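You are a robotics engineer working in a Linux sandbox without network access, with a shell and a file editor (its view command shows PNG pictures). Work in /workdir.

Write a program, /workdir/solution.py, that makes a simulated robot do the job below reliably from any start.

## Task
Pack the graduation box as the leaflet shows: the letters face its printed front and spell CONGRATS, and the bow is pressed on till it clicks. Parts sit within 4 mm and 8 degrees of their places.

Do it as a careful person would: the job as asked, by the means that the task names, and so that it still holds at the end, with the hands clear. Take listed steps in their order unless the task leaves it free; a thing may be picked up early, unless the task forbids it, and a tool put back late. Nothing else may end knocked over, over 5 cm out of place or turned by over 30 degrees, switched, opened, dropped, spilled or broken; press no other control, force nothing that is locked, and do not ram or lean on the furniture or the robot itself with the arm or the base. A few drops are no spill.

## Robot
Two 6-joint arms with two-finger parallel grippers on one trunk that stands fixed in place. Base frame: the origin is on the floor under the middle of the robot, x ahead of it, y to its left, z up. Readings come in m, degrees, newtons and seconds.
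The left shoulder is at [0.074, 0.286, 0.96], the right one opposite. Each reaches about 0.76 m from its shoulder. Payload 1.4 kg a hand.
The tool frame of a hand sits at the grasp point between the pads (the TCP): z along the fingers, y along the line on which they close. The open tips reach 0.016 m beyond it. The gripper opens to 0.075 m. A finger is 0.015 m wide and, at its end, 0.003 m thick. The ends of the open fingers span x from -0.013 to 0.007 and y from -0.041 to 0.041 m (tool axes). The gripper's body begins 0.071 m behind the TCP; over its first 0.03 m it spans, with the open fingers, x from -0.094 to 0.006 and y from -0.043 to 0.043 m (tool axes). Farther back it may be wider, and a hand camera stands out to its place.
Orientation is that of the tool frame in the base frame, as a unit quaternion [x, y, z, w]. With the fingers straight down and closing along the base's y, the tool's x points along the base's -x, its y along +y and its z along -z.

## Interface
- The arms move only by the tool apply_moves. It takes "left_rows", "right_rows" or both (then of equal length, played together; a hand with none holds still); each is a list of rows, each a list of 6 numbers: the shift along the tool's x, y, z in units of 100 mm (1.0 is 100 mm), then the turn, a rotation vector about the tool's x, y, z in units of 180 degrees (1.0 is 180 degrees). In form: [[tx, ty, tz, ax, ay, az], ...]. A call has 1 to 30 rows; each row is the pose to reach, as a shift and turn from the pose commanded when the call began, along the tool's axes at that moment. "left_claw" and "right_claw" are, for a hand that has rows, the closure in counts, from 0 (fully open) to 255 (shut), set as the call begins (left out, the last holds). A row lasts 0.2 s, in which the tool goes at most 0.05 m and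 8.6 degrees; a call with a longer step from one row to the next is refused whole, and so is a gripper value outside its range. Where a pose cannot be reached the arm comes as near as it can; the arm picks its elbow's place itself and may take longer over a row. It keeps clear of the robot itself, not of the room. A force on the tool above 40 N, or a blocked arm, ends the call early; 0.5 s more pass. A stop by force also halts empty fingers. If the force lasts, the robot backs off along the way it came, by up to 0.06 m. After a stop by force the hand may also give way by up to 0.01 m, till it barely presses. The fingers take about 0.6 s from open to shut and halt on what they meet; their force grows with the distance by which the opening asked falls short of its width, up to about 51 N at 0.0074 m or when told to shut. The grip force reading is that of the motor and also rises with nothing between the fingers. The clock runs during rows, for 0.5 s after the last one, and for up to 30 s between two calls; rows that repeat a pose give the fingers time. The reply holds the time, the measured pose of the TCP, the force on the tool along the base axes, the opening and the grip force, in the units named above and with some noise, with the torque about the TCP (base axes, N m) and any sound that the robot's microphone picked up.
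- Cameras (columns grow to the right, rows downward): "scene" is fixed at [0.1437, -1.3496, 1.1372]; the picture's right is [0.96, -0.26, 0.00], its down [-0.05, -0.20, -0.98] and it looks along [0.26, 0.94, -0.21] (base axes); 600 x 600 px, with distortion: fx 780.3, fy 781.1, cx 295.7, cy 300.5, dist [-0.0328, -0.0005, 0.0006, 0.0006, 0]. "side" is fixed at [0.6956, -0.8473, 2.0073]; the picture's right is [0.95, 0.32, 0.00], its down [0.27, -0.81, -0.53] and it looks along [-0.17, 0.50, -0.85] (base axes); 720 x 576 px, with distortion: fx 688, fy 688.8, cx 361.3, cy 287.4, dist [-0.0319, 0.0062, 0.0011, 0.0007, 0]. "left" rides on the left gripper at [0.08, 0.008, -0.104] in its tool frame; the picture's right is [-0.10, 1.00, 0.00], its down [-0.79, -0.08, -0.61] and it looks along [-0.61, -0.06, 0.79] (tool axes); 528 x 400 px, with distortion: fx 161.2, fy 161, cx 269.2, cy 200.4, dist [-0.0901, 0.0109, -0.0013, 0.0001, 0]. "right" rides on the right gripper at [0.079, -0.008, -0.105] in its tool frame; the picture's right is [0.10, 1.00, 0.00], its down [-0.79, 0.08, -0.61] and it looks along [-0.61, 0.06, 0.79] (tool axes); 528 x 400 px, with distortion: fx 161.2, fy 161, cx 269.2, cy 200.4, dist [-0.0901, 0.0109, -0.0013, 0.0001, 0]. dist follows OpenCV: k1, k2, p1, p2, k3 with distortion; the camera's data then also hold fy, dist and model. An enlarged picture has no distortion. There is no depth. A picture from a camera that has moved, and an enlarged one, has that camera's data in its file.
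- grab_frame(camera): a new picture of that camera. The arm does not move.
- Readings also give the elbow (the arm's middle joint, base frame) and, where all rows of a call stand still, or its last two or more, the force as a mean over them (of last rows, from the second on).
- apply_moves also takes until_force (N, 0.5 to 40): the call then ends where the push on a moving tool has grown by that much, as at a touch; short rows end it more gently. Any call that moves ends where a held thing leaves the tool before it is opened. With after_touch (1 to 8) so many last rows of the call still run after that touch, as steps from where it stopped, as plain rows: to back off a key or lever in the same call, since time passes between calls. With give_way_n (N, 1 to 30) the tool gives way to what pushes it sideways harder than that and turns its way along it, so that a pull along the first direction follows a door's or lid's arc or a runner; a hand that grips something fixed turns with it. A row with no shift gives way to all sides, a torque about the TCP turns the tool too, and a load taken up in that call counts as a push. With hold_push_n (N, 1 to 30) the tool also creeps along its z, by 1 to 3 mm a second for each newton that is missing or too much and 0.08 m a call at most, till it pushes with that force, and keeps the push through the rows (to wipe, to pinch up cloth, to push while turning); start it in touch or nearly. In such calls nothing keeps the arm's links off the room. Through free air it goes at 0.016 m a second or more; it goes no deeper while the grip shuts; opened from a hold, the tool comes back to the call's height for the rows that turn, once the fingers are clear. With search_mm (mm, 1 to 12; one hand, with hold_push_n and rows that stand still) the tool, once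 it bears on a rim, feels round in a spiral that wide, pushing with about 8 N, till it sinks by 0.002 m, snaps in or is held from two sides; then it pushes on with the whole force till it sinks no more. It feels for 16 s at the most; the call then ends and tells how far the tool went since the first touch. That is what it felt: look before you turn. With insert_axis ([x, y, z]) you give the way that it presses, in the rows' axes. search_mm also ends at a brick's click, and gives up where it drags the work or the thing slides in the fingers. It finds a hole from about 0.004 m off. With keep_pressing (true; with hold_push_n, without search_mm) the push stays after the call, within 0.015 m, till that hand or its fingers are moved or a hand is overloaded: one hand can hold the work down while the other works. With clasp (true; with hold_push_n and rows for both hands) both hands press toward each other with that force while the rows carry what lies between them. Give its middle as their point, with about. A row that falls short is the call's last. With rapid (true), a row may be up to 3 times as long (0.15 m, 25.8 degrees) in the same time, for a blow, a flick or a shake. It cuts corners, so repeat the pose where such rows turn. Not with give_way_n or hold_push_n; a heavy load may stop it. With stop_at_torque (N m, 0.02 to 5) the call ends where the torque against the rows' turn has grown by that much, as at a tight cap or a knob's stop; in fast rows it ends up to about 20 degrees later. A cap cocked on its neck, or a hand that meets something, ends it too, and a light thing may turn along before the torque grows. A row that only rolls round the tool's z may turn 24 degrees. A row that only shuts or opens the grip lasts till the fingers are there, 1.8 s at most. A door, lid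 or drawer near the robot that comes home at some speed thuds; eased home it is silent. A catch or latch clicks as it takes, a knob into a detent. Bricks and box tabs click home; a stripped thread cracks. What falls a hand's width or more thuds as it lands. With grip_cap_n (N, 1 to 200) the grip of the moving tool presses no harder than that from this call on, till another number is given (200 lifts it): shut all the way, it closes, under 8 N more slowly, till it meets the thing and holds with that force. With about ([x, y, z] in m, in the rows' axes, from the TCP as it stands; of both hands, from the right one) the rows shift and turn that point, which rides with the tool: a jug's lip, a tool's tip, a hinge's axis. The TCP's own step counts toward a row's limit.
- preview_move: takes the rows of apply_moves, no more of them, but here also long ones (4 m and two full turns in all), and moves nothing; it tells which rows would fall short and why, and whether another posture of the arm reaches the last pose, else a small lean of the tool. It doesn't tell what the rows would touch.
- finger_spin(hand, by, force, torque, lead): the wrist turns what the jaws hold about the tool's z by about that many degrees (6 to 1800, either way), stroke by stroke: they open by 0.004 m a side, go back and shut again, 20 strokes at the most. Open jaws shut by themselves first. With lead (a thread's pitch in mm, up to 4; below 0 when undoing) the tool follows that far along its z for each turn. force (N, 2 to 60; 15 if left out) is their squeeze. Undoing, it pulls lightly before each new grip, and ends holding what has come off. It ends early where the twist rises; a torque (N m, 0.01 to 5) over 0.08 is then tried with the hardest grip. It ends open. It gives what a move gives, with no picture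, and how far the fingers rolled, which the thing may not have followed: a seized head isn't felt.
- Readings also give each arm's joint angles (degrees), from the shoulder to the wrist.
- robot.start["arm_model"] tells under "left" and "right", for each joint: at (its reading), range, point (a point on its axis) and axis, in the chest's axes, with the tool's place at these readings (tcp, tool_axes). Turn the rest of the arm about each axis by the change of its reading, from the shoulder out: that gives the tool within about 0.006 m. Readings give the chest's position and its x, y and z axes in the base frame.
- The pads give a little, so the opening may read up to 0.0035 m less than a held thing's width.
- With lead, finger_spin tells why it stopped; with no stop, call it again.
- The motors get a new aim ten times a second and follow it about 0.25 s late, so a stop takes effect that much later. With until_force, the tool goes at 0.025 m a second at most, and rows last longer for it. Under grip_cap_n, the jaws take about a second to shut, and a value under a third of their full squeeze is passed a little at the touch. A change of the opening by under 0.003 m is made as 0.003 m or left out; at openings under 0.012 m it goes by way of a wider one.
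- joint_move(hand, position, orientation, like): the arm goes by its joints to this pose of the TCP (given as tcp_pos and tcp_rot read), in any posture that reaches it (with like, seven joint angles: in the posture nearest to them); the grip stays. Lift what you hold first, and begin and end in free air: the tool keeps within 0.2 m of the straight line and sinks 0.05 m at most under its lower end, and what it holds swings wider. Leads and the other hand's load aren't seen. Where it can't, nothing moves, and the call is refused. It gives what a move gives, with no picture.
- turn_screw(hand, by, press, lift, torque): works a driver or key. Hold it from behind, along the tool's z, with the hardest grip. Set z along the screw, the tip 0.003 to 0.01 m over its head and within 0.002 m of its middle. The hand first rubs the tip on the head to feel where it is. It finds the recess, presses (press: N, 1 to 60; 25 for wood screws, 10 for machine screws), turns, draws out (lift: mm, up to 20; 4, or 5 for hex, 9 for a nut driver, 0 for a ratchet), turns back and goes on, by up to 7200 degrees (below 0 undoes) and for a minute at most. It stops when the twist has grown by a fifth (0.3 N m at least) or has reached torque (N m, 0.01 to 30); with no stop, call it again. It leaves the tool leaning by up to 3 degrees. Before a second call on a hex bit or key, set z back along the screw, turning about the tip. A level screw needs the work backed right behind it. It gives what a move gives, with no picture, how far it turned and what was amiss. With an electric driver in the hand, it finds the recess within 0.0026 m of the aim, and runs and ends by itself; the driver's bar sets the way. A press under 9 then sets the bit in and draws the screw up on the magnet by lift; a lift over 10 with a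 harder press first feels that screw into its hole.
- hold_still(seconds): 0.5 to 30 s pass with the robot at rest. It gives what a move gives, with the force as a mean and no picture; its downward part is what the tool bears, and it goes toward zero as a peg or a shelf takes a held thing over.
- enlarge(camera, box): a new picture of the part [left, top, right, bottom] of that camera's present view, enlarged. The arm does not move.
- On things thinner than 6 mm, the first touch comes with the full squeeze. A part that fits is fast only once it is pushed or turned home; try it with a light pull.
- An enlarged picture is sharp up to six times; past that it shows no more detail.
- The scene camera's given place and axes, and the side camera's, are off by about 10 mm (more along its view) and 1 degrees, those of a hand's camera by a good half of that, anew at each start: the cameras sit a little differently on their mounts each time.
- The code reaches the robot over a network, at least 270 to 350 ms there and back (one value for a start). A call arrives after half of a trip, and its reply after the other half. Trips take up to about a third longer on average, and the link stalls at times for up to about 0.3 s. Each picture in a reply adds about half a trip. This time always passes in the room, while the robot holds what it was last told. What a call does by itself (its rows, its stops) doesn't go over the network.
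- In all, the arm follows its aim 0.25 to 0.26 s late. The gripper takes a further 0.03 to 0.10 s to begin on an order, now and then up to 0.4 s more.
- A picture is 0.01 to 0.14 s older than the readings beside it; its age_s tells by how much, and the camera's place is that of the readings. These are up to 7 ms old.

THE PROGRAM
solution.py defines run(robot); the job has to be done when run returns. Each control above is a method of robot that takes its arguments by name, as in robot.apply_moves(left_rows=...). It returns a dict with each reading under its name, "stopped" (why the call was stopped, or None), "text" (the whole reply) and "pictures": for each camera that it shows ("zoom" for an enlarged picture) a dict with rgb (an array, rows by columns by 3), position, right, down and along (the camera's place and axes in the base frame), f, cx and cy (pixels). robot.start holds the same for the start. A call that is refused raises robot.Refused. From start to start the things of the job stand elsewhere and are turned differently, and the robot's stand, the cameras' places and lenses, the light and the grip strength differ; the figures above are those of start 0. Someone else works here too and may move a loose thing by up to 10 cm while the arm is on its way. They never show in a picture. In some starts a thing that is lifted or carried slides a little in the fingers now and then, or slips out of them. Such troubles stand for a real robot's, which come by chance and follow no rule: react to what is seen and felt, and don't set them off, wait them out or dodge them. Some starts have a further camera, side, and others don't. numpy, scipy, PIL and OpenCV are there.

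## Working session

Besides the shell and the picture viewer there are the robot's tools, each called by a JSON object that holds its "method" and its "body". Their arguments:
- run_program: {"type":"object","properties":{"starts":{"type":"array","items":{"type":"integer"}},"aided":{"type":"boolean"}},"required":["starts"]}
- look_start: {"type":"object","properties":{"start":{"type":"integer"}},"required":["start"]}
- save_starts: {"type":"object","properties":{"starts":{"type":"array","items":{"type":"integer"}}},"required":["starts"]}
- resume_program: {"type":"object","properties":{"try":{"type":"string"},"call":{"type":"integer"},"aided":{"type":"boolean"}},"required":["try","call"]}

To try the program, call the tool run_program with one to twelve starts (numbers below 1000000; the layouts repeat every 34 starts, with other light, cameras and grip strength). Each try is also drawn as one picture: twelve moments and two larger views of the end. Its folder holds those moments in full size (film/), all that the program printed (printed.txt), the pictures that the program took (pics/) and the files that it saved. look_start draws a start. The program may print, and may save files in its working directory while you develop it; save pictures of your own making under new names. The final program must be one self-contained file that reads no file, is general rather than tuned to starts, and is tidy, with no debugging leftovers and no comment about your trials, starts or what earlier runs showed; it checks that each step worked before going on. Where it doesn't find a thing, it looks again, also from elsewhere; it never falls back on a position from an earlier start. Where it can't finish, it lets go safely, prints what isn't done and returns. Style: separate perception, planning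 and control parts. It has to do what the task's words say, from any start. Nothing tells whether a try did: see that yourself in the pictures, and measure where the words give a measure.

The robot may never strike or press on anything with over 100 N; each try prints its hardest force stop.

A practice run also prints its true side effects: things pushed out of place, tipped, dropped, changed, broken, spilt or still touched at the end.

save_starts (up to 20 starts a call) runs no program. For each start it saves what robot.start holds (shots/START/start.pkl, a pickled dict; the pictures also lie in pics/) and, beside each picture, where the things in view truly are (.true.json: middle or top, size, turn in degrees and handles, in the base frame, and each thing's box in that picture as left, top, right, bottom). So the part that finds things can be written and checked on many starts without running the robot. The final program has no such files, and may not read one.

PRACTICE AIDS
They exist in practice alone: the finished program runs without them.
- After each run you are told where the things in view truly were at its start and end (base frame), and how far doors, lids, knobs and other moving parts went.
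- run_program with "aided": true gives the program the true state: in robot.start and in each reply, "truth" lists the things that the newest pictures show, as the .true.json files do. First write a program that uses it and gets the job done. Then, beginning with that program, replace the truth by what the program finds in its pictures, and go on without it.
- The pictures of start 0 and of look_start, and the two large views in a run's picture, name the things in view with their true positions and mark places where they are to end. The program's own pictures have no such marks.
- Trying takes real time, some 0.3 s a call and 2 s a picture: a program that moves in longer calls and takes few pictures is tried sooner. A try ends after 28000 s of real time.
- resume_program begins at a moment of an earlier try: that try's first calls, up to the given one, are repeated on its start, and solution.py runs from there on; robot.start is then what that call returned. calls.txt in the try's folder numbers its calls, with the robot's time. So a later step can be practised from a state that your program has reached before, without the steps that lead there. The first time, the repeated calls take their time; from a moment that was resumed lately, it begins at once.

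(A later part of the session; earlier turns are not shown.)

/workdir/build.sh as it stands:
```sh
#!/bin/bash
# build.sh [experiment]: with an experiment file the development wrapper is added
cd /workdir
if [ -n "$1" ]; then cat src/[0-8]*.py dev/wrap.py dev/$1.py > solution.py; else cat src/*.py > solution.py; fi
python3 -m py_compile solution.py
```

View /workdir/dev/g.png

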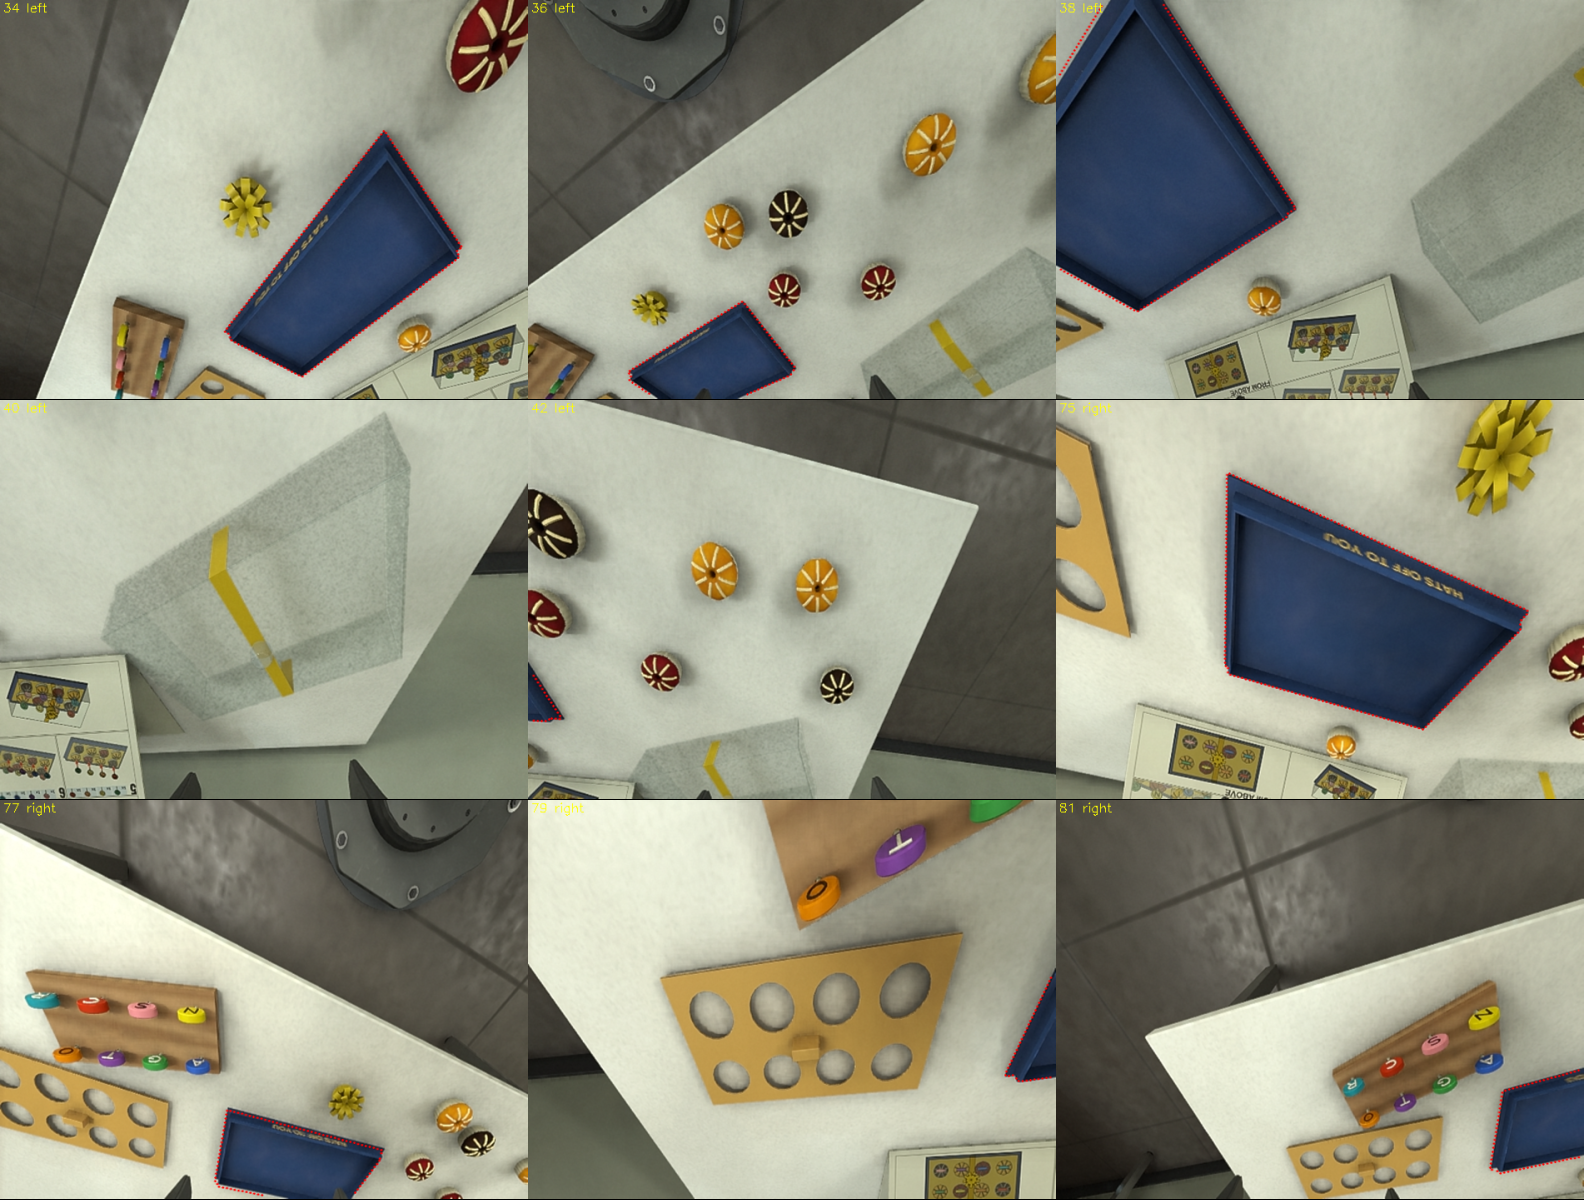

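```bash
cd /workdir/dev && cat x5.py x2.py | head -80; cat ../runs/023_start3/calls.txt | head -8; ls -la ../runs/022_start17 ../runs/013_start12; df -h /workdir | tail -1; du -sh ../runs
```

```text
SPOTS = {(0.636, -0.09): dict(lid=(0.611, 0.255), bow=(0.439, -0.123)), (0.538, -0.024): dict(lid=(0.694, 0.344), bow=(0.409, -0.13)),
         (0.543, -0.024): dict(lid=(0.765, 0.328), bow=(0.393, -0.053)), (0.504, 0.026): dict(lid=(0.723, 0.348), bow=(0.354, -0.03))}
def run(robot):
    tr = robot.start['truth']; box = tr[0]; T = box['foot_top_z'][0]; s = box['size'][0] / .278
    spots = SPOTS[min(SPOTS, key=lambda k: length(np.array(k) - box['centre'][:2]))]
    items = [('bow', *spots['bow'], .02), ('knob', *spots['lid'], .08), ('tab', *tr[1]['centre'][:2], .02)]
    items += [(t['name'], *t['centre'][:2], .02) for t in tr if 'cake' in t['name'] or 'teal' in t['name'] or 'orange' in t['name']]
    p = robot.start['pictures']['scene']; out = []
    for name, x, y, z in items:
        d = np.array([x, y, T + z]) - p['position']; u = p['cx'] + p['f'] * (d @ p['right']) / (d @ p['along']); v = p['cy'] + p['f'] * (d @ p['down']) / (d @ p['along'])
        if min(u, v) < 50 or max(u, v) > 550: continue
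        z_ = robot.enlarge(camera='scene', box=[int(u - 50), int(v - 50), int(u + 50), int(v + 50)])['pictures']['zoom']
        out.append((name, np.array([x, y, T]), s, {k: np.array(v) for k, v in z_.items()}))
    _pk.dump(out, open('z.pkl', 'wb'))
def run(robot):
    spy = Spy(robot)
    try:
        job = Job(spy); job.calibrate(); c = job.calibration; arm = job.arms['right']; eye = job.eyes['right']; m = arm.model
        rng = np.random.default_rng(0); target = origin(c.box); corners = carry(c.box, rectangle(.14, .08, 0))
        def ok(q):
            H = m.hand(q); C = m.camera(q); p = carry(inverse(C), corners); t = carry(inverse(C), target)
            return (q > JOINT_LOW).all() and (q < JOINT_HIGH).all() and H[2, 3] > target[2] + .125 and C[2, 3] > target[2] + .14 and H[0, 3] < target[0] and length(origin(H)[:2] - m.base[:2]) > .26 and (p[:, 2] > .06).all() and (abs(p[:, 0] / p[:, 2]) < 1.25).all() and (p[:, 1] / p[:, 2] > -1.3).all() and t[1] / t[2] < -.05 and length(t) < .5
        Q = []
        q0 = np.array([33, 33, 68, 55, 90, 0]) * DEG
        for j in range(6):
            L = [q0 + np.eye(6)[j] * a * DEG for a in np.arange(-60, 61, (8, 5, 7, 8, 10, 20)[j])]
            Q += [q for q in L if ok(q)]
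        n0 = len(Q); P = []
        while len(P) < 55:
            q = rng.uniform(JOINT_LOW, JOINT_HIGH) * [.5, 1, 1, 1, 1, 1]
            if -20 * DEG < q[1] < 75 * DEG and q[3] > -10 * DEG and abs(q[4] - 1.57) < .8 and ok(q): P.append(q)
        while P: Q.append(P.pop(int(np.argmin(length(np.array(P) - Q[-1])))))
        print(n0, len(Q)); job.extra = []
        for q in Q:
            if m.hand(np.linspace(arm.joints, q, 12))[:, 2, 3].min() < target[2] + .1: arm.follow(arm.ramp_to(q0, .035))
            arm.follow(arm.ramp_to(q, .035)); job.extra.append(eye.look_at(carry(c.box, rectangle(0.18, 0.12, 0))))
        job.park(arm); dump(job, 'job.pkl')
    finally: finish(spy)
1 0.2 s enlarge
2 0.7 s enlarge
3 1.2 s enlarge
4 1.8 s enlarge
5 2.2 s enlarge
6 2.7 s enlarge
7 3.2 s enlarge
8 3.7 s enlarge
../runs/013_start12:
total 1684
drwxr-xr-x  4 agent agent   4096 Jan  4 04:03 .
drwxr-xr-x 46 agent agent   4096 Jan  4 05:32 ..
-rw-r--r--  1 agent agent   2985 Jan  1  1970 calls.txt
drwxr-xr-x  2 agent agent   4096 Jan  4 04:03 film
-rw-r--r--  1 agent agent 989095 Jan  1  1970 film.png
-rw-r--r--  1 agent agent 698386 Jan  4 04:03 log.pkl
drwxr-xr-x  2 agent agent   4096 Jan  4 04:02 pics
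-rw-r--r--  1 agent agent    119 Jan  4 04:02 printed.txt
-rw-r--r--  1 agent agent   6373 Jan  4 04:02 solution.py

../runs/022_start17:
total 1612
drwxr-xr-x  4 agent agent    4096 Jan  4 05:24 .
drwxr-xr-x 46 agent agent    4096 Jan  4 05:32 ..
-rw-r--r--  1 agent agent    1654 Jan  1  1970 calls.txt
drwxr-xr-x  2 agent agent    4096 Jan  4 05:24 film
-rw-r--r--  1 agent agent 1168459 Jan  1  1970 film.png
-rw-r--r--  1 agent agent   37073 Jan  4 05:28 job.pkl
-rw-r--r--  1 agent agent  361952 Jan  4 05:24 log.pkl
drwxr-xr-x  2 agent agent    4096 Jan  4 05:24 pics
-rw-r--r--  1 agent agent     184 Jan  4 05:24 printed.txt
-rw-r--r--  1 agent agent   45510 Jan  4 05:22 solution.py
/dev/vda        252G  2.2G   79G   3% /
667M	../runs
```

```bash
cd /workdir/dev && grep -n "open(" e*.py x*.py base0.py | head -20; ls ../runs/*/ | head -0; for d in ../runs/0{06,07,08,09,10,11,12,13,14,15,16}*; do echo $d $(wc -l < $d/calls.txt) $(head -1 $d/calls.txt); done
```

```text
x5.py:14:    _pk.dump(out, open('z.pkl', 'wb'))
base0.py:58:    def save(s): pickle.dump(s.log,open('log.pkl','wb'))
../runs/006_start12 116 1 4.1 s apply_moves
../runs/007_start12 256 1 4.1 s apply_moves
../runs/007_start13 256 1 3.1 s apply_moves
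../runs/008_start5 14 1 1.7 s apply_moves
../runs/009_start12 75 1 1.6 s joint_move
../runs/009_start5 75 1 1.4 s joint_move
../runs/010_start12 181 1 1.6 s joint_move
../runs/011_start12 136 1 1.6 s joint_move
../runs/012_start12 82 1 1.5 s joint_move
../runs/013_start12 137 1 1.6 s joint_move
../runs/014_start46 13 1 1.3 s apply_moves
../runs/014_start47 13 1 1.5 s apply_moves
../runs/015_start46 242 1 1.3 s apply_moves
../runs/015_start47 242 1 1.6 s apply_moves
../runs/016_start12 75 1 6.3 s apply_moves
../runs/016_start5 75 1 2.9 s apply_moves
```

```bash
cd /workdir && ./build.sh x1
```

```text
(no output)
```

{"method": "run_program", "body": {"starts": [0,2,4,5,6,8,9,10,11,12], "aided": true}}

```text
start 0: the program ran to its end; ended at 183 s after 82 calls; force stops 0; side effects: none; picture: runs/024_start0/film.png
truly, at the start (base frame, m): graduation gift box middle [0.523, -0.017, 0.749], turned -85.0 degrees; card insert middle [0.718, -0.397, 0.754], turned 85.0 degrees; chocolate bite cake middle [0.323, 0.253, 0.757], turned 151.0 degrees; lemon bite cake middle [0.353, 0.413, 0.757], turned -170.0 degrees; red velvet bite cake middle [0.346, 0.071, 0.757], turned 27.0 degrees; lemon bite cake middle [0.671, 0.026, 0.757], turned -50.0 degrees; lemon bite cake middle [0.667, 0.211, 0.757], turned -75.0 degrees; red velvet bite cake middle [0.466, 0.184, 0.757], turned 36.0 degrees; lemon bite cake middle [0.391, -0.103, 0.757], turned 171.0 degrees; chocolate bite cake middle [0.386, 0.16, 0.757], turned 86.0 degrees; red letter pick middle [0.439, -0.376, 0.768], turned -81.0 degrees; orange letter pick middle [0.5, -0.418, 0.768], turned -81.0 degrees; yellow letter pick middle [0.423, -0.274, 0.768], turned -81.0 degrees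; green letter pick middle [0.484, -0.316, 0.768], turned -81.0 degrees; teal letter pick middle [0.447, -0.427, 0.768], turned -81.0 degrees; blue letter pick middle [0.475, -0.266, 0.768], turned -81.0 degrees
truly, at the end (base frame, m): graduation gift box middle [0.523, -0.017, 0.749], turned -85.0 degrees; card insert middle [0.718, -0.397, 0.754], turned 85.0 degrees; chocolate bite cake middle [0.323, 0.253, 0.757], turned 151.0 degrees; lemon bite cake middle [0.353, 0.413, 0.757], turned -170.0 degrees; red velvet bite cake middle [0.346, 0.071, 0.757], turned 27.0 degrees; lemon bite cake middle [0.671, 0.026, 0.757], turned -50.0 degrees; lemon bite cake middle [0.667, 0.211, 0.757], turned -75.0 degrees; red velvet bite cake middle [0.466, 0.184, 0.757], turned 36.0 degrees; lemon bite cake middle [0.391, -0.103, 0.757], turned 171.0 degrees; chocolate bite cake middle [0.386, 0.16, 0.757], turned 86.0 degrees; red letter pick middle [0.439, -0.376, 0.768], turned -81.0 degrees; orange letter pick middle [0.5, -0.418, 0.768], turned -81.0 degrees; yellow letter pick middle [0.423, -0.274, 0.768], turned -81.0 degrees; green letter pick middle [0.484, -0.316, 0.768], turned -81.0 degrees; teal letter pick middle [0.447, -0.427, 0.768], turned -81.0 degrees; blue letter pick middle [0.475, -0.266, 0.768], turned -81.0 degrees
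box [521.4 -14.4 739.  -84.8 275.1] cpu 31 clock 183.1
left [0.9 0.5 0.9 0.8 0.7 0.7 0.5 0.7 1.7 0.9 1.1 0.8] err 5.0
right [1.5 0.7 0.5 1.7 0.7 1.3 0.9 1.  1.5 0.6 1.1 1.7] err 7.5

start 2: the program ran to its end; ended at 177 s after 83 calls; force stops 0; side effects: none; picture: runs/024_start2/film.png
truly, at the start (base frame, m): graduation gift box middle [0.634, -0.003, 0.75], turned 73.0 degrees; card insert middle [0.733, -0.425, 0.754], turned 22.0 degrees; chocolate bite cake middle [0.527, 0.239, 0.757], turned 108.0 degrees; lemon bite cake middle [0.444, 0.358, 0.757], turned 125.0 degrees; red velvet bite cake middle [0.41, 0.181, 0.757], turned -19.0 degrees; lemon bite cake middle [0.44, 0.253, 0.757], turned 87.0 degrees; lemon bite cake middle [0.596, 0.327, 0.757], turned 127.0 degrees; red velvet bite cake middle [0.602, 0.469, 0.757], turned 39.0 degrees; lemon bite cake middle [0.479, 0.073, 0.757], turned -180.0 degrees; chocolate bite cake middle [0.468, 0.435, 0.757], turned 133.0 degrees; red letter pick middle [0.429, -0.283, 0.768], turned -96.0 degrees; orange letter pick middle [0.474, -0.338, 0.768], turned -96.0 degrees; yellow letter pick middle [0.44, -0.186, 0.768], turned -96.0 degrees; green letter pick middle [0.485, -0.241, 0.768], turned -96.0 degrees; teal letter pick middle [0.423, -0.332, 0.768], turned -96.0 degrees; blue letter pick middle [0.49, -0.192, 0.768], turned -96.0 degrees
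truly, at the end (base frame, m): graduation gift box middle [0.634, -0.003, 0.75], turned 73.0 degrees; card insert middle [0.733, -0.425, 0.754], turned 22.0 degrees; chocolate bite cake middle [0.527, 0.239, 0.757], turned 108.0 degrees; lemon bite cake middle [0.444, 0.358, 0.757], turned 125.0 degrees; red velvet bite cake middle [0.41, 0.181, 0.757], turned -19.0 degrees; lemon bite cake middle [0.44, 0.253, 0.757], turned 87.0 degrees; lemon bite cake middle [0.596, 0.327, 0.757], turned 127.0 degrees; red velvet bite cake middle [0.602, 0.469, 0.757], turned 39.0 degrees; lemon bite cake middle [0.479, 0.073, 0.757], turned -180.0 degrees; chocolate bite cake middle [0.468, 0.435, 0.757], turned 133.0 degrees; red letter pick middle [0.429, -0.283, 0.768], turned -96.0 degrees; orange letter pick middle [0.474, -0.338, 0.768], turned -96.0 degrees; yellow letter pick middle [0.44, -0.186, 0.768], turned -96.0 degrees; green letter pick middle [0.485, -0.241, 0.768], turned -96.0 degrees; teal letter pick middle [0.423, -0.332, 0.768], turned -96.0 degrees; blue letter pick middle [0.49, -0.192, 0.768], turned -96.0 degrees
box [634.8  -3.5 737.9  73.4 260.4] cpu 31 clock 176.8
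left [1.3 1.8 0.3 1.1 1.  0.8 0.7 0.5 0.7 0.7 1.  0.8] err 9.7
right [1.1 0.8 0.7 0.8 0.4 0.7 0.5 0.7 0.8 1.3 0.7 0.8] err 6.2

start 4: the program ran to its end; ended at 174 s after 82 calls; force stops 0; side effects: none; picture: runs/024_start4/film.png
truly, at the start (base frame, m): graduation gift box middle [0.499, -0.105, 0.747], turned -97.0 degrees; card insert middle [0.615, -0.511, 0.752], turned 60.0 degrees; chocolate bite cake middle [0.381, -0.01, 0.754], turned 136.0 degrees; lemon bite cake middle [0.604, 0.076, 0.754], turned -151.0 degrees; red velvet bite cake middle [0.63, -0.075, 0.754], turned 56.0 degrees; lemon bite cake middle [0.468, 0.123, 0.754], turned -46.0 degrees; lemon bite cake middle [0.425, 0.206, 0.754], turned -71.0 degrees; red velvet bite cake middle [0.379, 0.083, 0.754], turned -178.0 degrees; lemon bite cake middle [0.415, 0.281, 0.754], turned 154.0 degrees; chocolate bite cake middle [0.478, 0.383, 0.754], turned -43.0 degrees; red letter pick middle [0.313, -0.36, 0.766], turned -101.0 degrees; orange letter pick middle [0.354, -0.419, 0.766], turned -101.0 degrees; yellow letter pick middle [0.332, -0.263, 0.766], turned -101.0 degrees; green letter pick middle [0.373, -0.322, 0.766], turned -101.0 degrees; teal letter pick middle [0.303, -0.409, 0.766], turned -101.0 degrees; blue letter pick middle [0.382, -0.273, 0.766], turned -101.0 degrees
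truly, at the end (base frame, m): graduation gift box middle [0.499, -0.105, 0.747], turned -97.0 degrees; card insert middle [0.615, -0.511, 0.752], turned 60.0 degrees; chocolate bite cake middle [0.381, -0.01, 0.754], turned 136.0 degrees; lemon bite cake middle [0.604, 0.076, 0.754], turned -151.0 degrees; red velvet bite cake middle [0.63, -0.075, 0.754], turned 56.0 degrees; lemon bite cake middle [0.468, 0.123, 0.754], turned -46.0 degrees; lemon bite cake middle [0.425, 0.206, 0.754], turned -71.0 degrees; red velvet bite cake middle [0.379, 0.083, 0.754], turned -178.0 degrees; lemon bite cake middle [0.415, 0.281, 0.754], turned 154.0 degrees; chocolate bite cake middle [0.478, 0.383, 0.754], turned -43.0 degrees; red letter pick middle [0.313, -0.36, 0.766], turned -101.0 degrees; orange letter pick middle [0.354, -0.419, 0.766], turned -101.0 degrees; yellow letter pick middle [0.332, -0.263, 0.766], turned -101.0 degrees; green letter pick middle [0.373, -0.322, 0.766], turned -101.0 degrees; teal letter pick middle [0.303, -0.409, 0.766], turned -101.0 degrees; blue letter pick middle [0.382, -0.273, 0.766], turned -101.0 degrees
box [ 498.3 -105.2  735.3   82.8  264.9] cpu 29 clock 173.9
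left [1.  0.6 0.8 1.  0.9 0.6 0.9 0.4 1.1 1.  1.6 0.7] err 3.8
right [1.  0.3 0.6 0.4 0.6 0.8 1.1 0.5 0.4 1.2 0.8 1.2] err 5.0

start 5: the program ran to its end; ended at 172 s after 82 calls; force stops 0; side effects: none; picture: runs/024_start5/film.png
truly, at the start (base frame, m): graduation gift box middle [0.631, 0.033, 0.746], turned -80.0 degrees; card insert middle [0.727, -0.306, 0.751], turned 148.0 degrees; chocolate bite cake middle [0.518, 0.574, 0.754], turned 174.0 degrees; lemon bite cake middle [0.535, 0.501, 0.754], turned -172.0 degrees; red velvet bite cake middle [0.456, 0.189, 0.754], turned -104.0 degrees; lemon bite cake middle [0.572, 0.288, 0.754], turned 79.0 degrees; lemon bite cake middle [0.477, 0.371, 0.754], turned 154.0 degrees; red velvet bite cake middle [0.642, 0.275, 0.754], turned -83.0 degrees; lemon bite cake middle [0.483, 0.274, 0.754], turned -76.0 degrees; chocolate bite cake middle [0.74, 0.236, 0.754], turned -148.0 degrees; red letter pick middle [0.476, -0.249, 0.766], turned -95.0 degrees; orange letter pick middle [0.525, -0.305, 0.766], turned -95.0 degrees; yellow letter pick middle [0.485, -0.149, 0.766], turned -95.0 degrees; green letter pick middle [0.533, -0.203, 0.766], turned -95.0 degrees; teal letter pick middle [0.471, -0.3, 0.766], turned -95.0 degrees; blue letter pick middle [0.537, -0.152, 0.766], turned -95.0 degrees
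truly, at the end (base frame, m): graduation gift box middle [0.631, 0.033, 0.746], turned -80.0 degrees; card insert middle [0.727, -0.306, 0.751], turned 148.0 degrees; chocolate bite cake middle [0.518, 0.574, 0.754], turned 174.0 degrees; lemon bite cake middle [0.535, 0.501, 0.754], turned -172.0 degrees; red velvet bite cake middle [0.456, 0.189, 0.754], turned -104.0 degrees; lemon bite cake middle [0.572, 0.288, 0.754], turned 79.0 degrees; lemon bite cake middle [0.477, 0.371, 0.754], turned 154.0 degrees; red velvet bite cake middle [0.642, 0.275, 0.754], turned -83.0 degrees; lemon bite cake middle [0.483, 0.274, 0.754], turned -76.0 degrees; chocolate bite cake middle [0.74, 0.236, 0.754], turned -148.0 degrees; red letter pick middle [0.476, -0.249, 0.766], turned -95.0 degrees; orange letter pick middle [0.525, -0.305, 0.766], turned -95.0 degrees; yellow letter pick middle [0.485, -0.149, 0.766], turned -95.0 degrees; green letter pick middle [0.533, -0.203, 0.766], turned -95.0 degrees; teal letter pick middle [0.471, -0.3, 0.766], turned -95.0 degrees; blue letter pick middle [0.537, -0.152, 0.766], turned -95.0 degrees
box [632.2  32.4 735.3 -80.9 271.5] cpu 28 clock 171.8
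left [1.  0.4 0.9 0.6 1.  0.8 0.5 0.7 0.7 1.2 1.1 0.4] err 6.7
right [0.9 0.5 0.6 0.6 0.9 0.9 0.5 0.4 0.4 0.7 0.9 0.8] err 7.4

start 6: the program ran to its end; ended at 181 s after 83 calls; force stops 0; side effects: none; picture: runs/024_start6/film.png
truly, at the start (base frame, m): graduation gift box middle [0.589, -0.055, 0.751], turned -111.0 degrees; card insert middle [0.619, -0.407, 0.756], turned 10.0 degrees; chocolate bite cake middle [0.595, 0.168, 0.758], turned -70.0 degrees; lemon bite cake middle [0.505, 0.316, 0.758], turned -97.0 degrees; red velvet bite cake middle [0.432, 0.402, 0.758], turned 172.0 degrees; lemon bite cake middle [0.407, 0.097, 0.758], turned 121.0 degrees; lemon bite cake middle [0.515, 0.196, 0.758], turned 86.0 degrees; red velvet bite cake middle [0.441, 0.512, 0.758], turned 126.0 degrees; lemon bite cake middle [0.417, -0.106, 0.758], turned 69.0 degrees; chocolate bite cake middle [0.421, 0.298, 0.758], turned 58.0 degrees; red letter pick middle [0.346, -0.34, 0.77], turned -91.0 degrees; orange letter pick middle [0.395, -0.389, 0.77], turned -91.0 degrees; yellow letter pick middle [0.347, -0.243, 0.77], turned -91.0 degrees; green letter pick middle [0.396, -0.292, 0.77], turned -91.0 degrees; teal letter pick middle [0.345, -0.388, 0.77], turned -91.0 degrees; blue letter pick middle [0.397, -0.244, 0.77], turned -91.0 degrees
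truly, at the end (base frame, m): graduation gift box middle [0.589, -0.055, 0.751], turned -111.0 degrees; card insert middle [0.619, -0.407, 0.756], turned 10.0 degrees; chocolate bite cake middle [0.595, 0.168, 0.758], turned -70.0 degrees; lemon bite cake middle [0.505, 0.316, 0.758], turned -97.0 degrees; red velvet bite cake middle [0.432, 0.402, 0.758], turned 172.0 degrees; lemon bite cake middle [0.407, 0.097, 0.758], turned 121.0 degrees; lemon bite cake middle [0.515, 0.196, 0.758], turned 86.0 degrees; red velvet bite cake middle [0.441, 0.512, 0.758], turned 126.0 degrees; lemon bite cake middle [0.417, -0.106, 0.758], turned 69.0 degrees; chocolate bite cake middle [0.421, 0.298, 0.758], turned 58.0 degrees; red letter pick middle [0.346, -0.34, 0.77], turned -91.0 degrees; orange letter pick middle [0.395, -0.389, 0.77], turned -91.0 degrees; yellow letter pick middle [0.347, -0.243, 0.77], turned -91.0 degrees; green letter pick middle [0.396, -0.292, 0.77], turned -91.0 degrees; teal letter pick middle [0.345, -0.388, 0.77], turned -91.0 degrees; blue letter pick middle [0.397, -0.244, 0.77], turned -91.0 degrees
box [589.5 -58.2 742.3  69.4 257.7] cpu 30 clock 181.3
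left [1.6 0.9 0.5 1.2 0.5 0.8 0.6 0.5 0.8 1.2 1.1 0.6] err 3.2
right [3.3 1.6 1.1 0.5 1.5 0.9 0.9 0.9 1.  0.3 1.8 1.6] err 7.6

start 8: the program ran to its end; ended at 181 s after 82 calls; force stops 0; side effects: none; picture: runs/024_start8/film.png
truly, at the start (base frame, m): graduation gift box middle [0.585, -0.077, 0.754], turned -97.0 degrees; card insert middle [0.67, -0.402, 0.758], turned 97.0 degrees; chocolate bite cake middle [0.44, 0.011, 0.761], turned -55.0 degrees; lemon bite cake middle [0.348, 0.346, 0.761], turned -133.0 degrees; red velvet bite cake middle [0.468, 0.341, 0.761], turned 91.0 degrees; lemon bite cake middle [0.353, 0.033, 0.761], turned -147.0 degrees; lemon bite cake middle [0.412, 0.263, 0.761], turned -1.0 degrees; red velvet bite cake middle [0.511, 0.453, 0.761], turned -20.0 degrees; lemon bite cake middle [0.402, 0.114, 0.761], turned -101.0 degrees; chocolate bite cake middle [0.36, 0.192, 0.761], turned 31.0 degrees; red letter pick middle [0.39, -0.377, 0.772], turned -102.0 degrees; orange letter pick middle [0.429, -0.435, 0.772], turned -102.0 degrees; yellow letter pick middle [0.411, -0.281, 0.772], turned -102.0 degrees; green letter pick middle [0.45, -0.339, 0.772], turned -102.0 degrees; teal letter pick middle [0.379, -0.425, 0.772], turned -102.0 degrees; blue letter pick middle [0.46, -0.292, 0.772], turned -102.0 degrees
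truly, at the end (base frame, m): graduation gift box middle [0.585, -0.077, 0.754], turned -97.0 degrees; card insert middle [0.67, -0.402, 0.758], turned 97.0 degrees; chocolate bite cake middle [0.44, 0.011, 0.761], turned -55.0 degrees; lemon bite cake middle [0.348, 0.346, 0.761], turned -133.0 degrees; red velvet bite cake middle [0.468, 0.341, 0.761], turned 91.0 degrees; lemon bite cake middle [0.353, 0.033, 0.761], turned -147.0 degrees; lemon bite cake middle [0.412, 0.263, 0.761], turned -1.0 degrees; red velvet bite cake middle [0.511, 0.453, 0.761], turned -20.0 degrees; lemon bite cake middle [0.402, 0.114, 0.761], turned -101.0 degrees; chocolate bite cake middle [0.36, 0.192, 0.761], turned 31.0 degrees; red letter pick middle [0.39, -0.377, 0.772], turned -102.0 degrees; orange letter pick middle [0.429, -0.435, 0.772], turned -102.0 degrees; yellow letter pick middle [0.411, -0.281, 0.772], turned -102.0 degrees; green letter pick middle [0.45, -0.339, 0.772], turned -102.0 degrees; teal letter pick middle [0.379, -0.425, 0.772], turned -102.0 degrees; blue letter pick middle [0.46, -0.292, 0.772], turned -102.0 degrees
box [585.8 -77.1 742.5  83.4 261.3] cpu 30 clock 180.7
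left [1.1 1.  0.5 0.9 1.4 1.1 0.8 0.9 0.9 1.2 0.8 0.9] err 7.6
right [0.8 0.5 0.4 0.7 1.  0.8 0.5 0.7 0.8 1.5 0.5 0.7] err 4.9

start 9: the program ran to its end; ended at 185 s after 83 calls; force stops 0; side effects: none; picture: runs/024_start9/film.png
truly, at the start (base frame, m): graduation gift box middle [0.588, 0.105, 0.744], turned -88.0 degrees; card insert middle [0.752, -0.272, 0.749], turned -59.0 degrees; chocolate bite cake middle [0.511, 0.412, 0.751], turned -68.0 degrees; lemon bite cake middle [0.485, 0.504, 0.751], turned 177.0 degrees; red velvet bite cake middle [0.736, 0.09, 0.751], turned -50.0 degrees; lemon bite cake middle [0.471, 0.572, 0.751], turned 12.0 degrees; lemon bite cake middle [0.396, 0.487, 0.751], turned 121.0 degrees; red velvet bite cake middle [0.626, 0.309, 0.751], turned -30.0 degrees; lemon bite cake middle [0.477, 0.306, 0.751], turned -171.0 degrees; chocolate bite cake middle [0.406, 0.28, 0.751], turned -22.0 degrees; red letter pick middle [0.452, -0.206, 0.763], turned -107.0 degrees; orange letter pick middle [0.488, -0.271, 0.763], turned -107.0 degrees; yellow letter pick middle [0.481, -0.108, 0.763], turned -107.0 degrees; green letter pick middle [0.518, -0.172, 0.763], turned -107.0 degrees; teal letter pick middle [0.437, -0.256, 0.763], turned -107.0 degrees; blue letter pick middle [0.532, -0.123, 0.763], turned -107.0 degrees
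truly, at the end (base frame, m): graduation gift box middle [0.588, 0.105, 0.744], turned -88.0 degrees; card insert middle [0.752, -0.272, 0.749], turned -59.0 degrees; chocolate bite cake middle [0.511, 0.412, 0.751], turned -68.0 degrees; lemon bite cake middle [0.485, 0.504, 0.751], turned 177.0 degrees; red velvet bite cake middle [0.736, 0.09, 0.751], turned -50.0 degrees; lemon bite cake middle [0.471, 0.572, 0.751], turned 12.0 degrees; lemon bite cake middle [0.396, 0.487, 0.751], turned 121.0 degrees; red velvet bite cake middle [0.626, 0.309, 0.751], turned -30.0 degrees; lemon bite cake middle [0.477, 0.306, 0.751], turned -171.0 degrees; chocolate bite cake middle [0.406, 0.28, 0.751], turned -22.0 degrees; red letter pick middle [0.452, -0.206, 0.763], turned -107.0 degrees; orange letter pick middle [0.488, -0.271, 0.763], turned -107.0 degrees; yellow letter pick middle [0.481, -0.108, 0.763], turned -107.0 degrees; green letter pick middle [0.518, -0.172, 0.763], turned -107.0 degrees; teal letter pick middle [0.437, -0.256, 0.763], turned -107.0 degrees; blue letter pick middle [0.532, -0.123, 0.763], turned -107.0 degrees
box [586.  103.  733.6 -88.2 274.5] cpu 32 clock 184.7
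left [0.8 0.7 0.8 0.9 0.9 1.  0.8 1.  1.6 0.7 1.  0.7] err 4.8
right [0.8 0.6 0.5 1.  1.  0.7 0.8 1.  0.8 1.3 0.5 1.3] err 9.2

start 10: the program ran to its end; ended at 184 s after 84 calls; force stops 0; side effects: none; picture: runs/024_start10/film.png
truly, at the start (base frame, m): graduation gift box middle [0.601, -0.027, 0.757], turned -112.0 degrees; card insert middle [0.724, -0.341, 0.762], turned 163.0 degrees; chocolate bite cake middle [0.389, 0.073, 0.765], turned -2.0 degrees; lemon bite cake middle [0.419, 0.403, 0.765], turned -52.0 degrees; red velvet bite cake middle [0.431, 0.489, 0.765], turned 13.0 degrees; lemon bite cake middle [0.424, 0.317, 0.765], turned 2.0 degrees; lemon bite cake middle [0.635, 0.217, 0.765], turned 158.0 degrees; red velvet bite cake middle [0.506, 0.387, 0.765], turned -16.0 degrees; lemon bite cake middle [0.521, 0.246, 0.765], turned -47.0 degrees; chocolate bite cake middle [0.419, 0.165, 0.765], turned -49.0 degrees; red letter pick middle [0.422, -0.329, 0.777], turned -99.0 degrees; orange letter pick middle [0.468, -0.388, 0.777], turned -99.0 degrees; yellow letter pick middle [0.439, -0.227, 0.777], turned -99.0 degrees; green letter pick middle [0.483, -0.286, 0.777], turned -99.0 degrees; teal letter pick middle [0.415, -0.38, 0.777], turned -99.0 degrees; blue letter pick middle [0.491, -0.235, 0.777], turned -99.0 degrees
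truly, at the end (base frame, m): graduation gift box middle [0.601, -0.027, 0.757], turned -112.0 degrees; card insert middle [0.724, -0.341, 0.762], turned 163.0 degrees; chocolate bite cake middle [0.389, 0.073, 0.765], turned -2.0 degrees; lemon bite cake middle [0.419, 0.403, 0.765], turned -52.0 degrees; red velvet bite cake middle [0.431, 0.489, 0.765], turned 13.0 degrees; lemon bite cake middle [0.424, 0.317, 0.765], turned 2.0 degrees; lemon bite cake middle [0.635, 0.217, 0.765], turned 158.0 degrees; red velvet bite cake middle [0.506, 0.387, 0.765], turned -16.0 degrees; lemon bite cake middle [0.521, 0.246, 0.765], turned -47.0 degrees; chocolate bite cake middle [0.419, 0.165, 0.765], turned -49.0 degrees; red letter pick middle [0.422, -0.329, 0.777], turned -99.0 degrees; orange letter pick middle [0.468, -0.388, 0.777], turned -99.0 degrees; yellow letter pick middle [0.439, -0.227, 0.777], turned -99.0 degrees; green letter pick middle [0.483, -0.286, 0.777], turned -99.0 degrees; teal letter pick middle [0.415, -0.38, 0.777], turned -99.0 degrees; blue letter pick middle [0.491, -0.235, 0.777], turned -99.0 degrees
box [598.5 -28.5 751.3  67.4 275.5] cpu 31 clock 183.7
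left [1.4 1.1 0.7 1.  0.8 1.2 0.7 1.3 0.9 1.1 0.9 0.6] err 8.2
right [0.8 0.8 1.2 0.5 1.  0.5 1.  1.4 0.8 1.1 1.3 0.9] err 6.5

start 11: the program ran to its end; ended at 176 s after 82 calls; force stops 0; side effects: none; picture: runs/024_start11/film.png
truly, at the start (base frame, m): graduation gift box middle [0.597, -0.038, 0.752], turned -79.0 degrees; card insert middle [0.698, -0.374, 0.757], turned 3.0 degrees; chocolate bite cake middle [0.422, 0.196, 0.76], turned 11.0 degrees; lemon bite cake middle [0.393, 0.433, 0.76], turned 26.0 degrees; red velvet bite cake middle [0.361, 0.122, 0.76], turned -37.0 degrees; lemon bite cake middle [0.463, 0.007, 0.76], turned -176.0 degrees; lemon bite cake middle [0.387, 0.361, 0.76], turned 176.0 degrees; red velvet bite cake middle [0.495, 0.549, 0.76], turned -92.0 degrees; lemon bite cake middle [0.399, -0.075, 0.76], turned -148.0 degrees; chocolate bite cake middle [0.353, 0.533, 0.76], turned -29.0 degrees; red letter pick middle [0.359, -0.323, 0.771], turned -76.0 degrees; orange letter pick middle [0.419, -0.358, 0.771], turned -76.0 degrees; yellow letter pick middle [0.335, -0.229, 0.771], turned -76.0 degrees; green letter pick middle [0.396, -0.264, 0.771], turned -76.0 degrees; teal letter pick middle [0.371, -0.37, 0.771], turned -76.0 degrees; blue letter pick middle [0.384, -0.217, 0.771], turned -76.0 degrees
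truly, at the end (base frame, m): graduation gift box middle [0.597, -0.038, 0.752], turned -79.0 degrees; card insert middle [0.698, -0.374, 0.757], turned 3.0 degrees; chocolate bite cake middle [0.422, 0.196, 0.76], turned 11.0 degrees; lemon bite cake middle [0.393, 0.433, 0.76], turned 26.0 degrees; red velvet bite cake middle [0.361, 0.122, 0.76], turned -37.0 degrees; lemon bite cake middle [0.463, 0.007, 0.76], turned -176.0 degrees; lemon bite cake middle [0.387, 0.361, 0.76], turned 176.0 degrees; red velvet bite cake middle [0.495, 0.549, 0.76], turned -92.0 degrees; lemon bite cake middle [0.399, -0.075, 0.76], turned -148.0 degrees; chocolate bite cake middle [0.353, 0.533, 0.76], turned -29.0 degrees; red letter pick middle [0.359, -0.323, 0.771], turned -76.0 degrees; orange letter pick middle [0.419, -0.358, 0.771], turned -76.0 degrees; yellow letter pick middle [0.335, -0.229, 0.771], turned -76.0 degrees; green letter pick middle [0.396, -0.264, 0.771], turned -76.0 degrees; teal letter pick middle [0.371, -0.37, 0.771], turned -76.0 degrees; blue letter pick middle [0.384, -0.217, 0.771], turned -76.0 degrees
box [597.  -35.9 744.2 -79.4 259.2] cpu 28 clock 175.6
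left [0.9 0.6 1.2 1.  1.  1.  0.5 1.1 1.5 0.5 0.7 1.7] err 11.8
right [0.6 0.6 1.  0.7 1.2 0.5 0.8 0.9 0.9 0.9 1.  1.1] err 6.1

start 12: the program ran to its end; ended at 181 s after 82 calls; force stops 0; side effects: none; picture: runs/024_start12/film.png
truly, at the start (base frame, m): graduation gift box middle [0.423, -0.09, 0.752], turned -93.0 degrees; card insert middle [0.598, -0.406, 0.757], turned -8.0 degrees; chocolate bite cake middle [0.313, 0.147, 0.76], turned -104.0 degrees; lemon bite cake middle [0.283, 0.466, 0.76], turned 104.0 degrees; red velvet bite cake middle [0.226, -0.186, 0.76], turned 102.0 degrees; lemon bite cake middle [0.288, 0.065, 0.76], turned 174.0 degrees; lemon bite cake middle [0.242, 0.283, 0.76], turned 19.0 degrees; red velvet bite cake middle [0.276, 0.354, 0.76], turned -10.0 degrees; lemon bite cake middle [0.559, -0.056, 0.76], turned 84.0 degrees; chocolate bite cake middle [0.386, 0.393, 0.76], turned 8.0 degrees; red letter pick middle [0.266, -0.42, 0.772], turned -118.0 degrees; orange letter pick middle [0.289, -0.491, 0.772], turned -118.0 degrees; yellow letter pick middle [0.314, -0.329, 0.772], turned -118.0 degrees; green letter pick middle [0.338, -0.4, 0.772], turned -118.0 degrees; teal letter pick middle [0.242, -0.466, 0.772], turned -118.0 degrees; blue letter pick middle [0.362, -0.354, 0.772], turned -118.0 degrees
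truly, at the end (base frame, m): graduation gift box middle [0.423, -0.09, 0.752], turned -93.0 degrees; card insert middle [0.598, -0.406, 0.757], turned -8.0 degrees; chocolate bite cake middle [0.313, 0.147, 0.76], turned -104.0 degrees; lemon bite cake middle [0.283, 0.466, 0.76], turned 104.0 degrees; red velvet bite cake middle [0.226, -0.186, 0.76], turned 102.0 degrees; lemon bite cake middle [0.288, 0.065, 0.76], turned 174.0 degrees; lemon bite cake middle [0.242, 0.283, 0.76], turned 19.0 degrees; red velvet bite cake middle [0.276, 0.354, 0.76], turned -10.0 degrees; lemon bite cake middle [0.559, -0.056, 0.76], turned 84.0 degrees; chocolate bite cake middle [0.386, 0.393, 0.76], turned 8.0 degrees; red letter pick middle [0.266, -0.42, 0.772], turned -118.0 degrees; orange letter pick middle [0.289, -0.491, 0.772], turned -118.0 degrees; yellow letter pick middle [0.314, -0.329, 0.772], turned -118.0 degrees; green letter pick middle [0.338, -0.4, 0.772], turned -118.0 degrees; teal letter pick middle [0.242, -0.466, 0.772], turned -118.0 degrees; blue letter pick middle [0.362, -0.354, 0.772], turned -118.0 degrees
box [423.4 -89.9 739.4  86.4 275.4] cpu 29 clock 180.7
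left [1.3 0.9 1.2 1.2 0.3 1.1 1.2 1.1 0.3 0.8 0.8 1. ] err 11.4
right [1.8 0.5 0.5 0.6 0.6 1.  0.7 0.8 1.8 1.3 1.2 1.2] err 11.6
```

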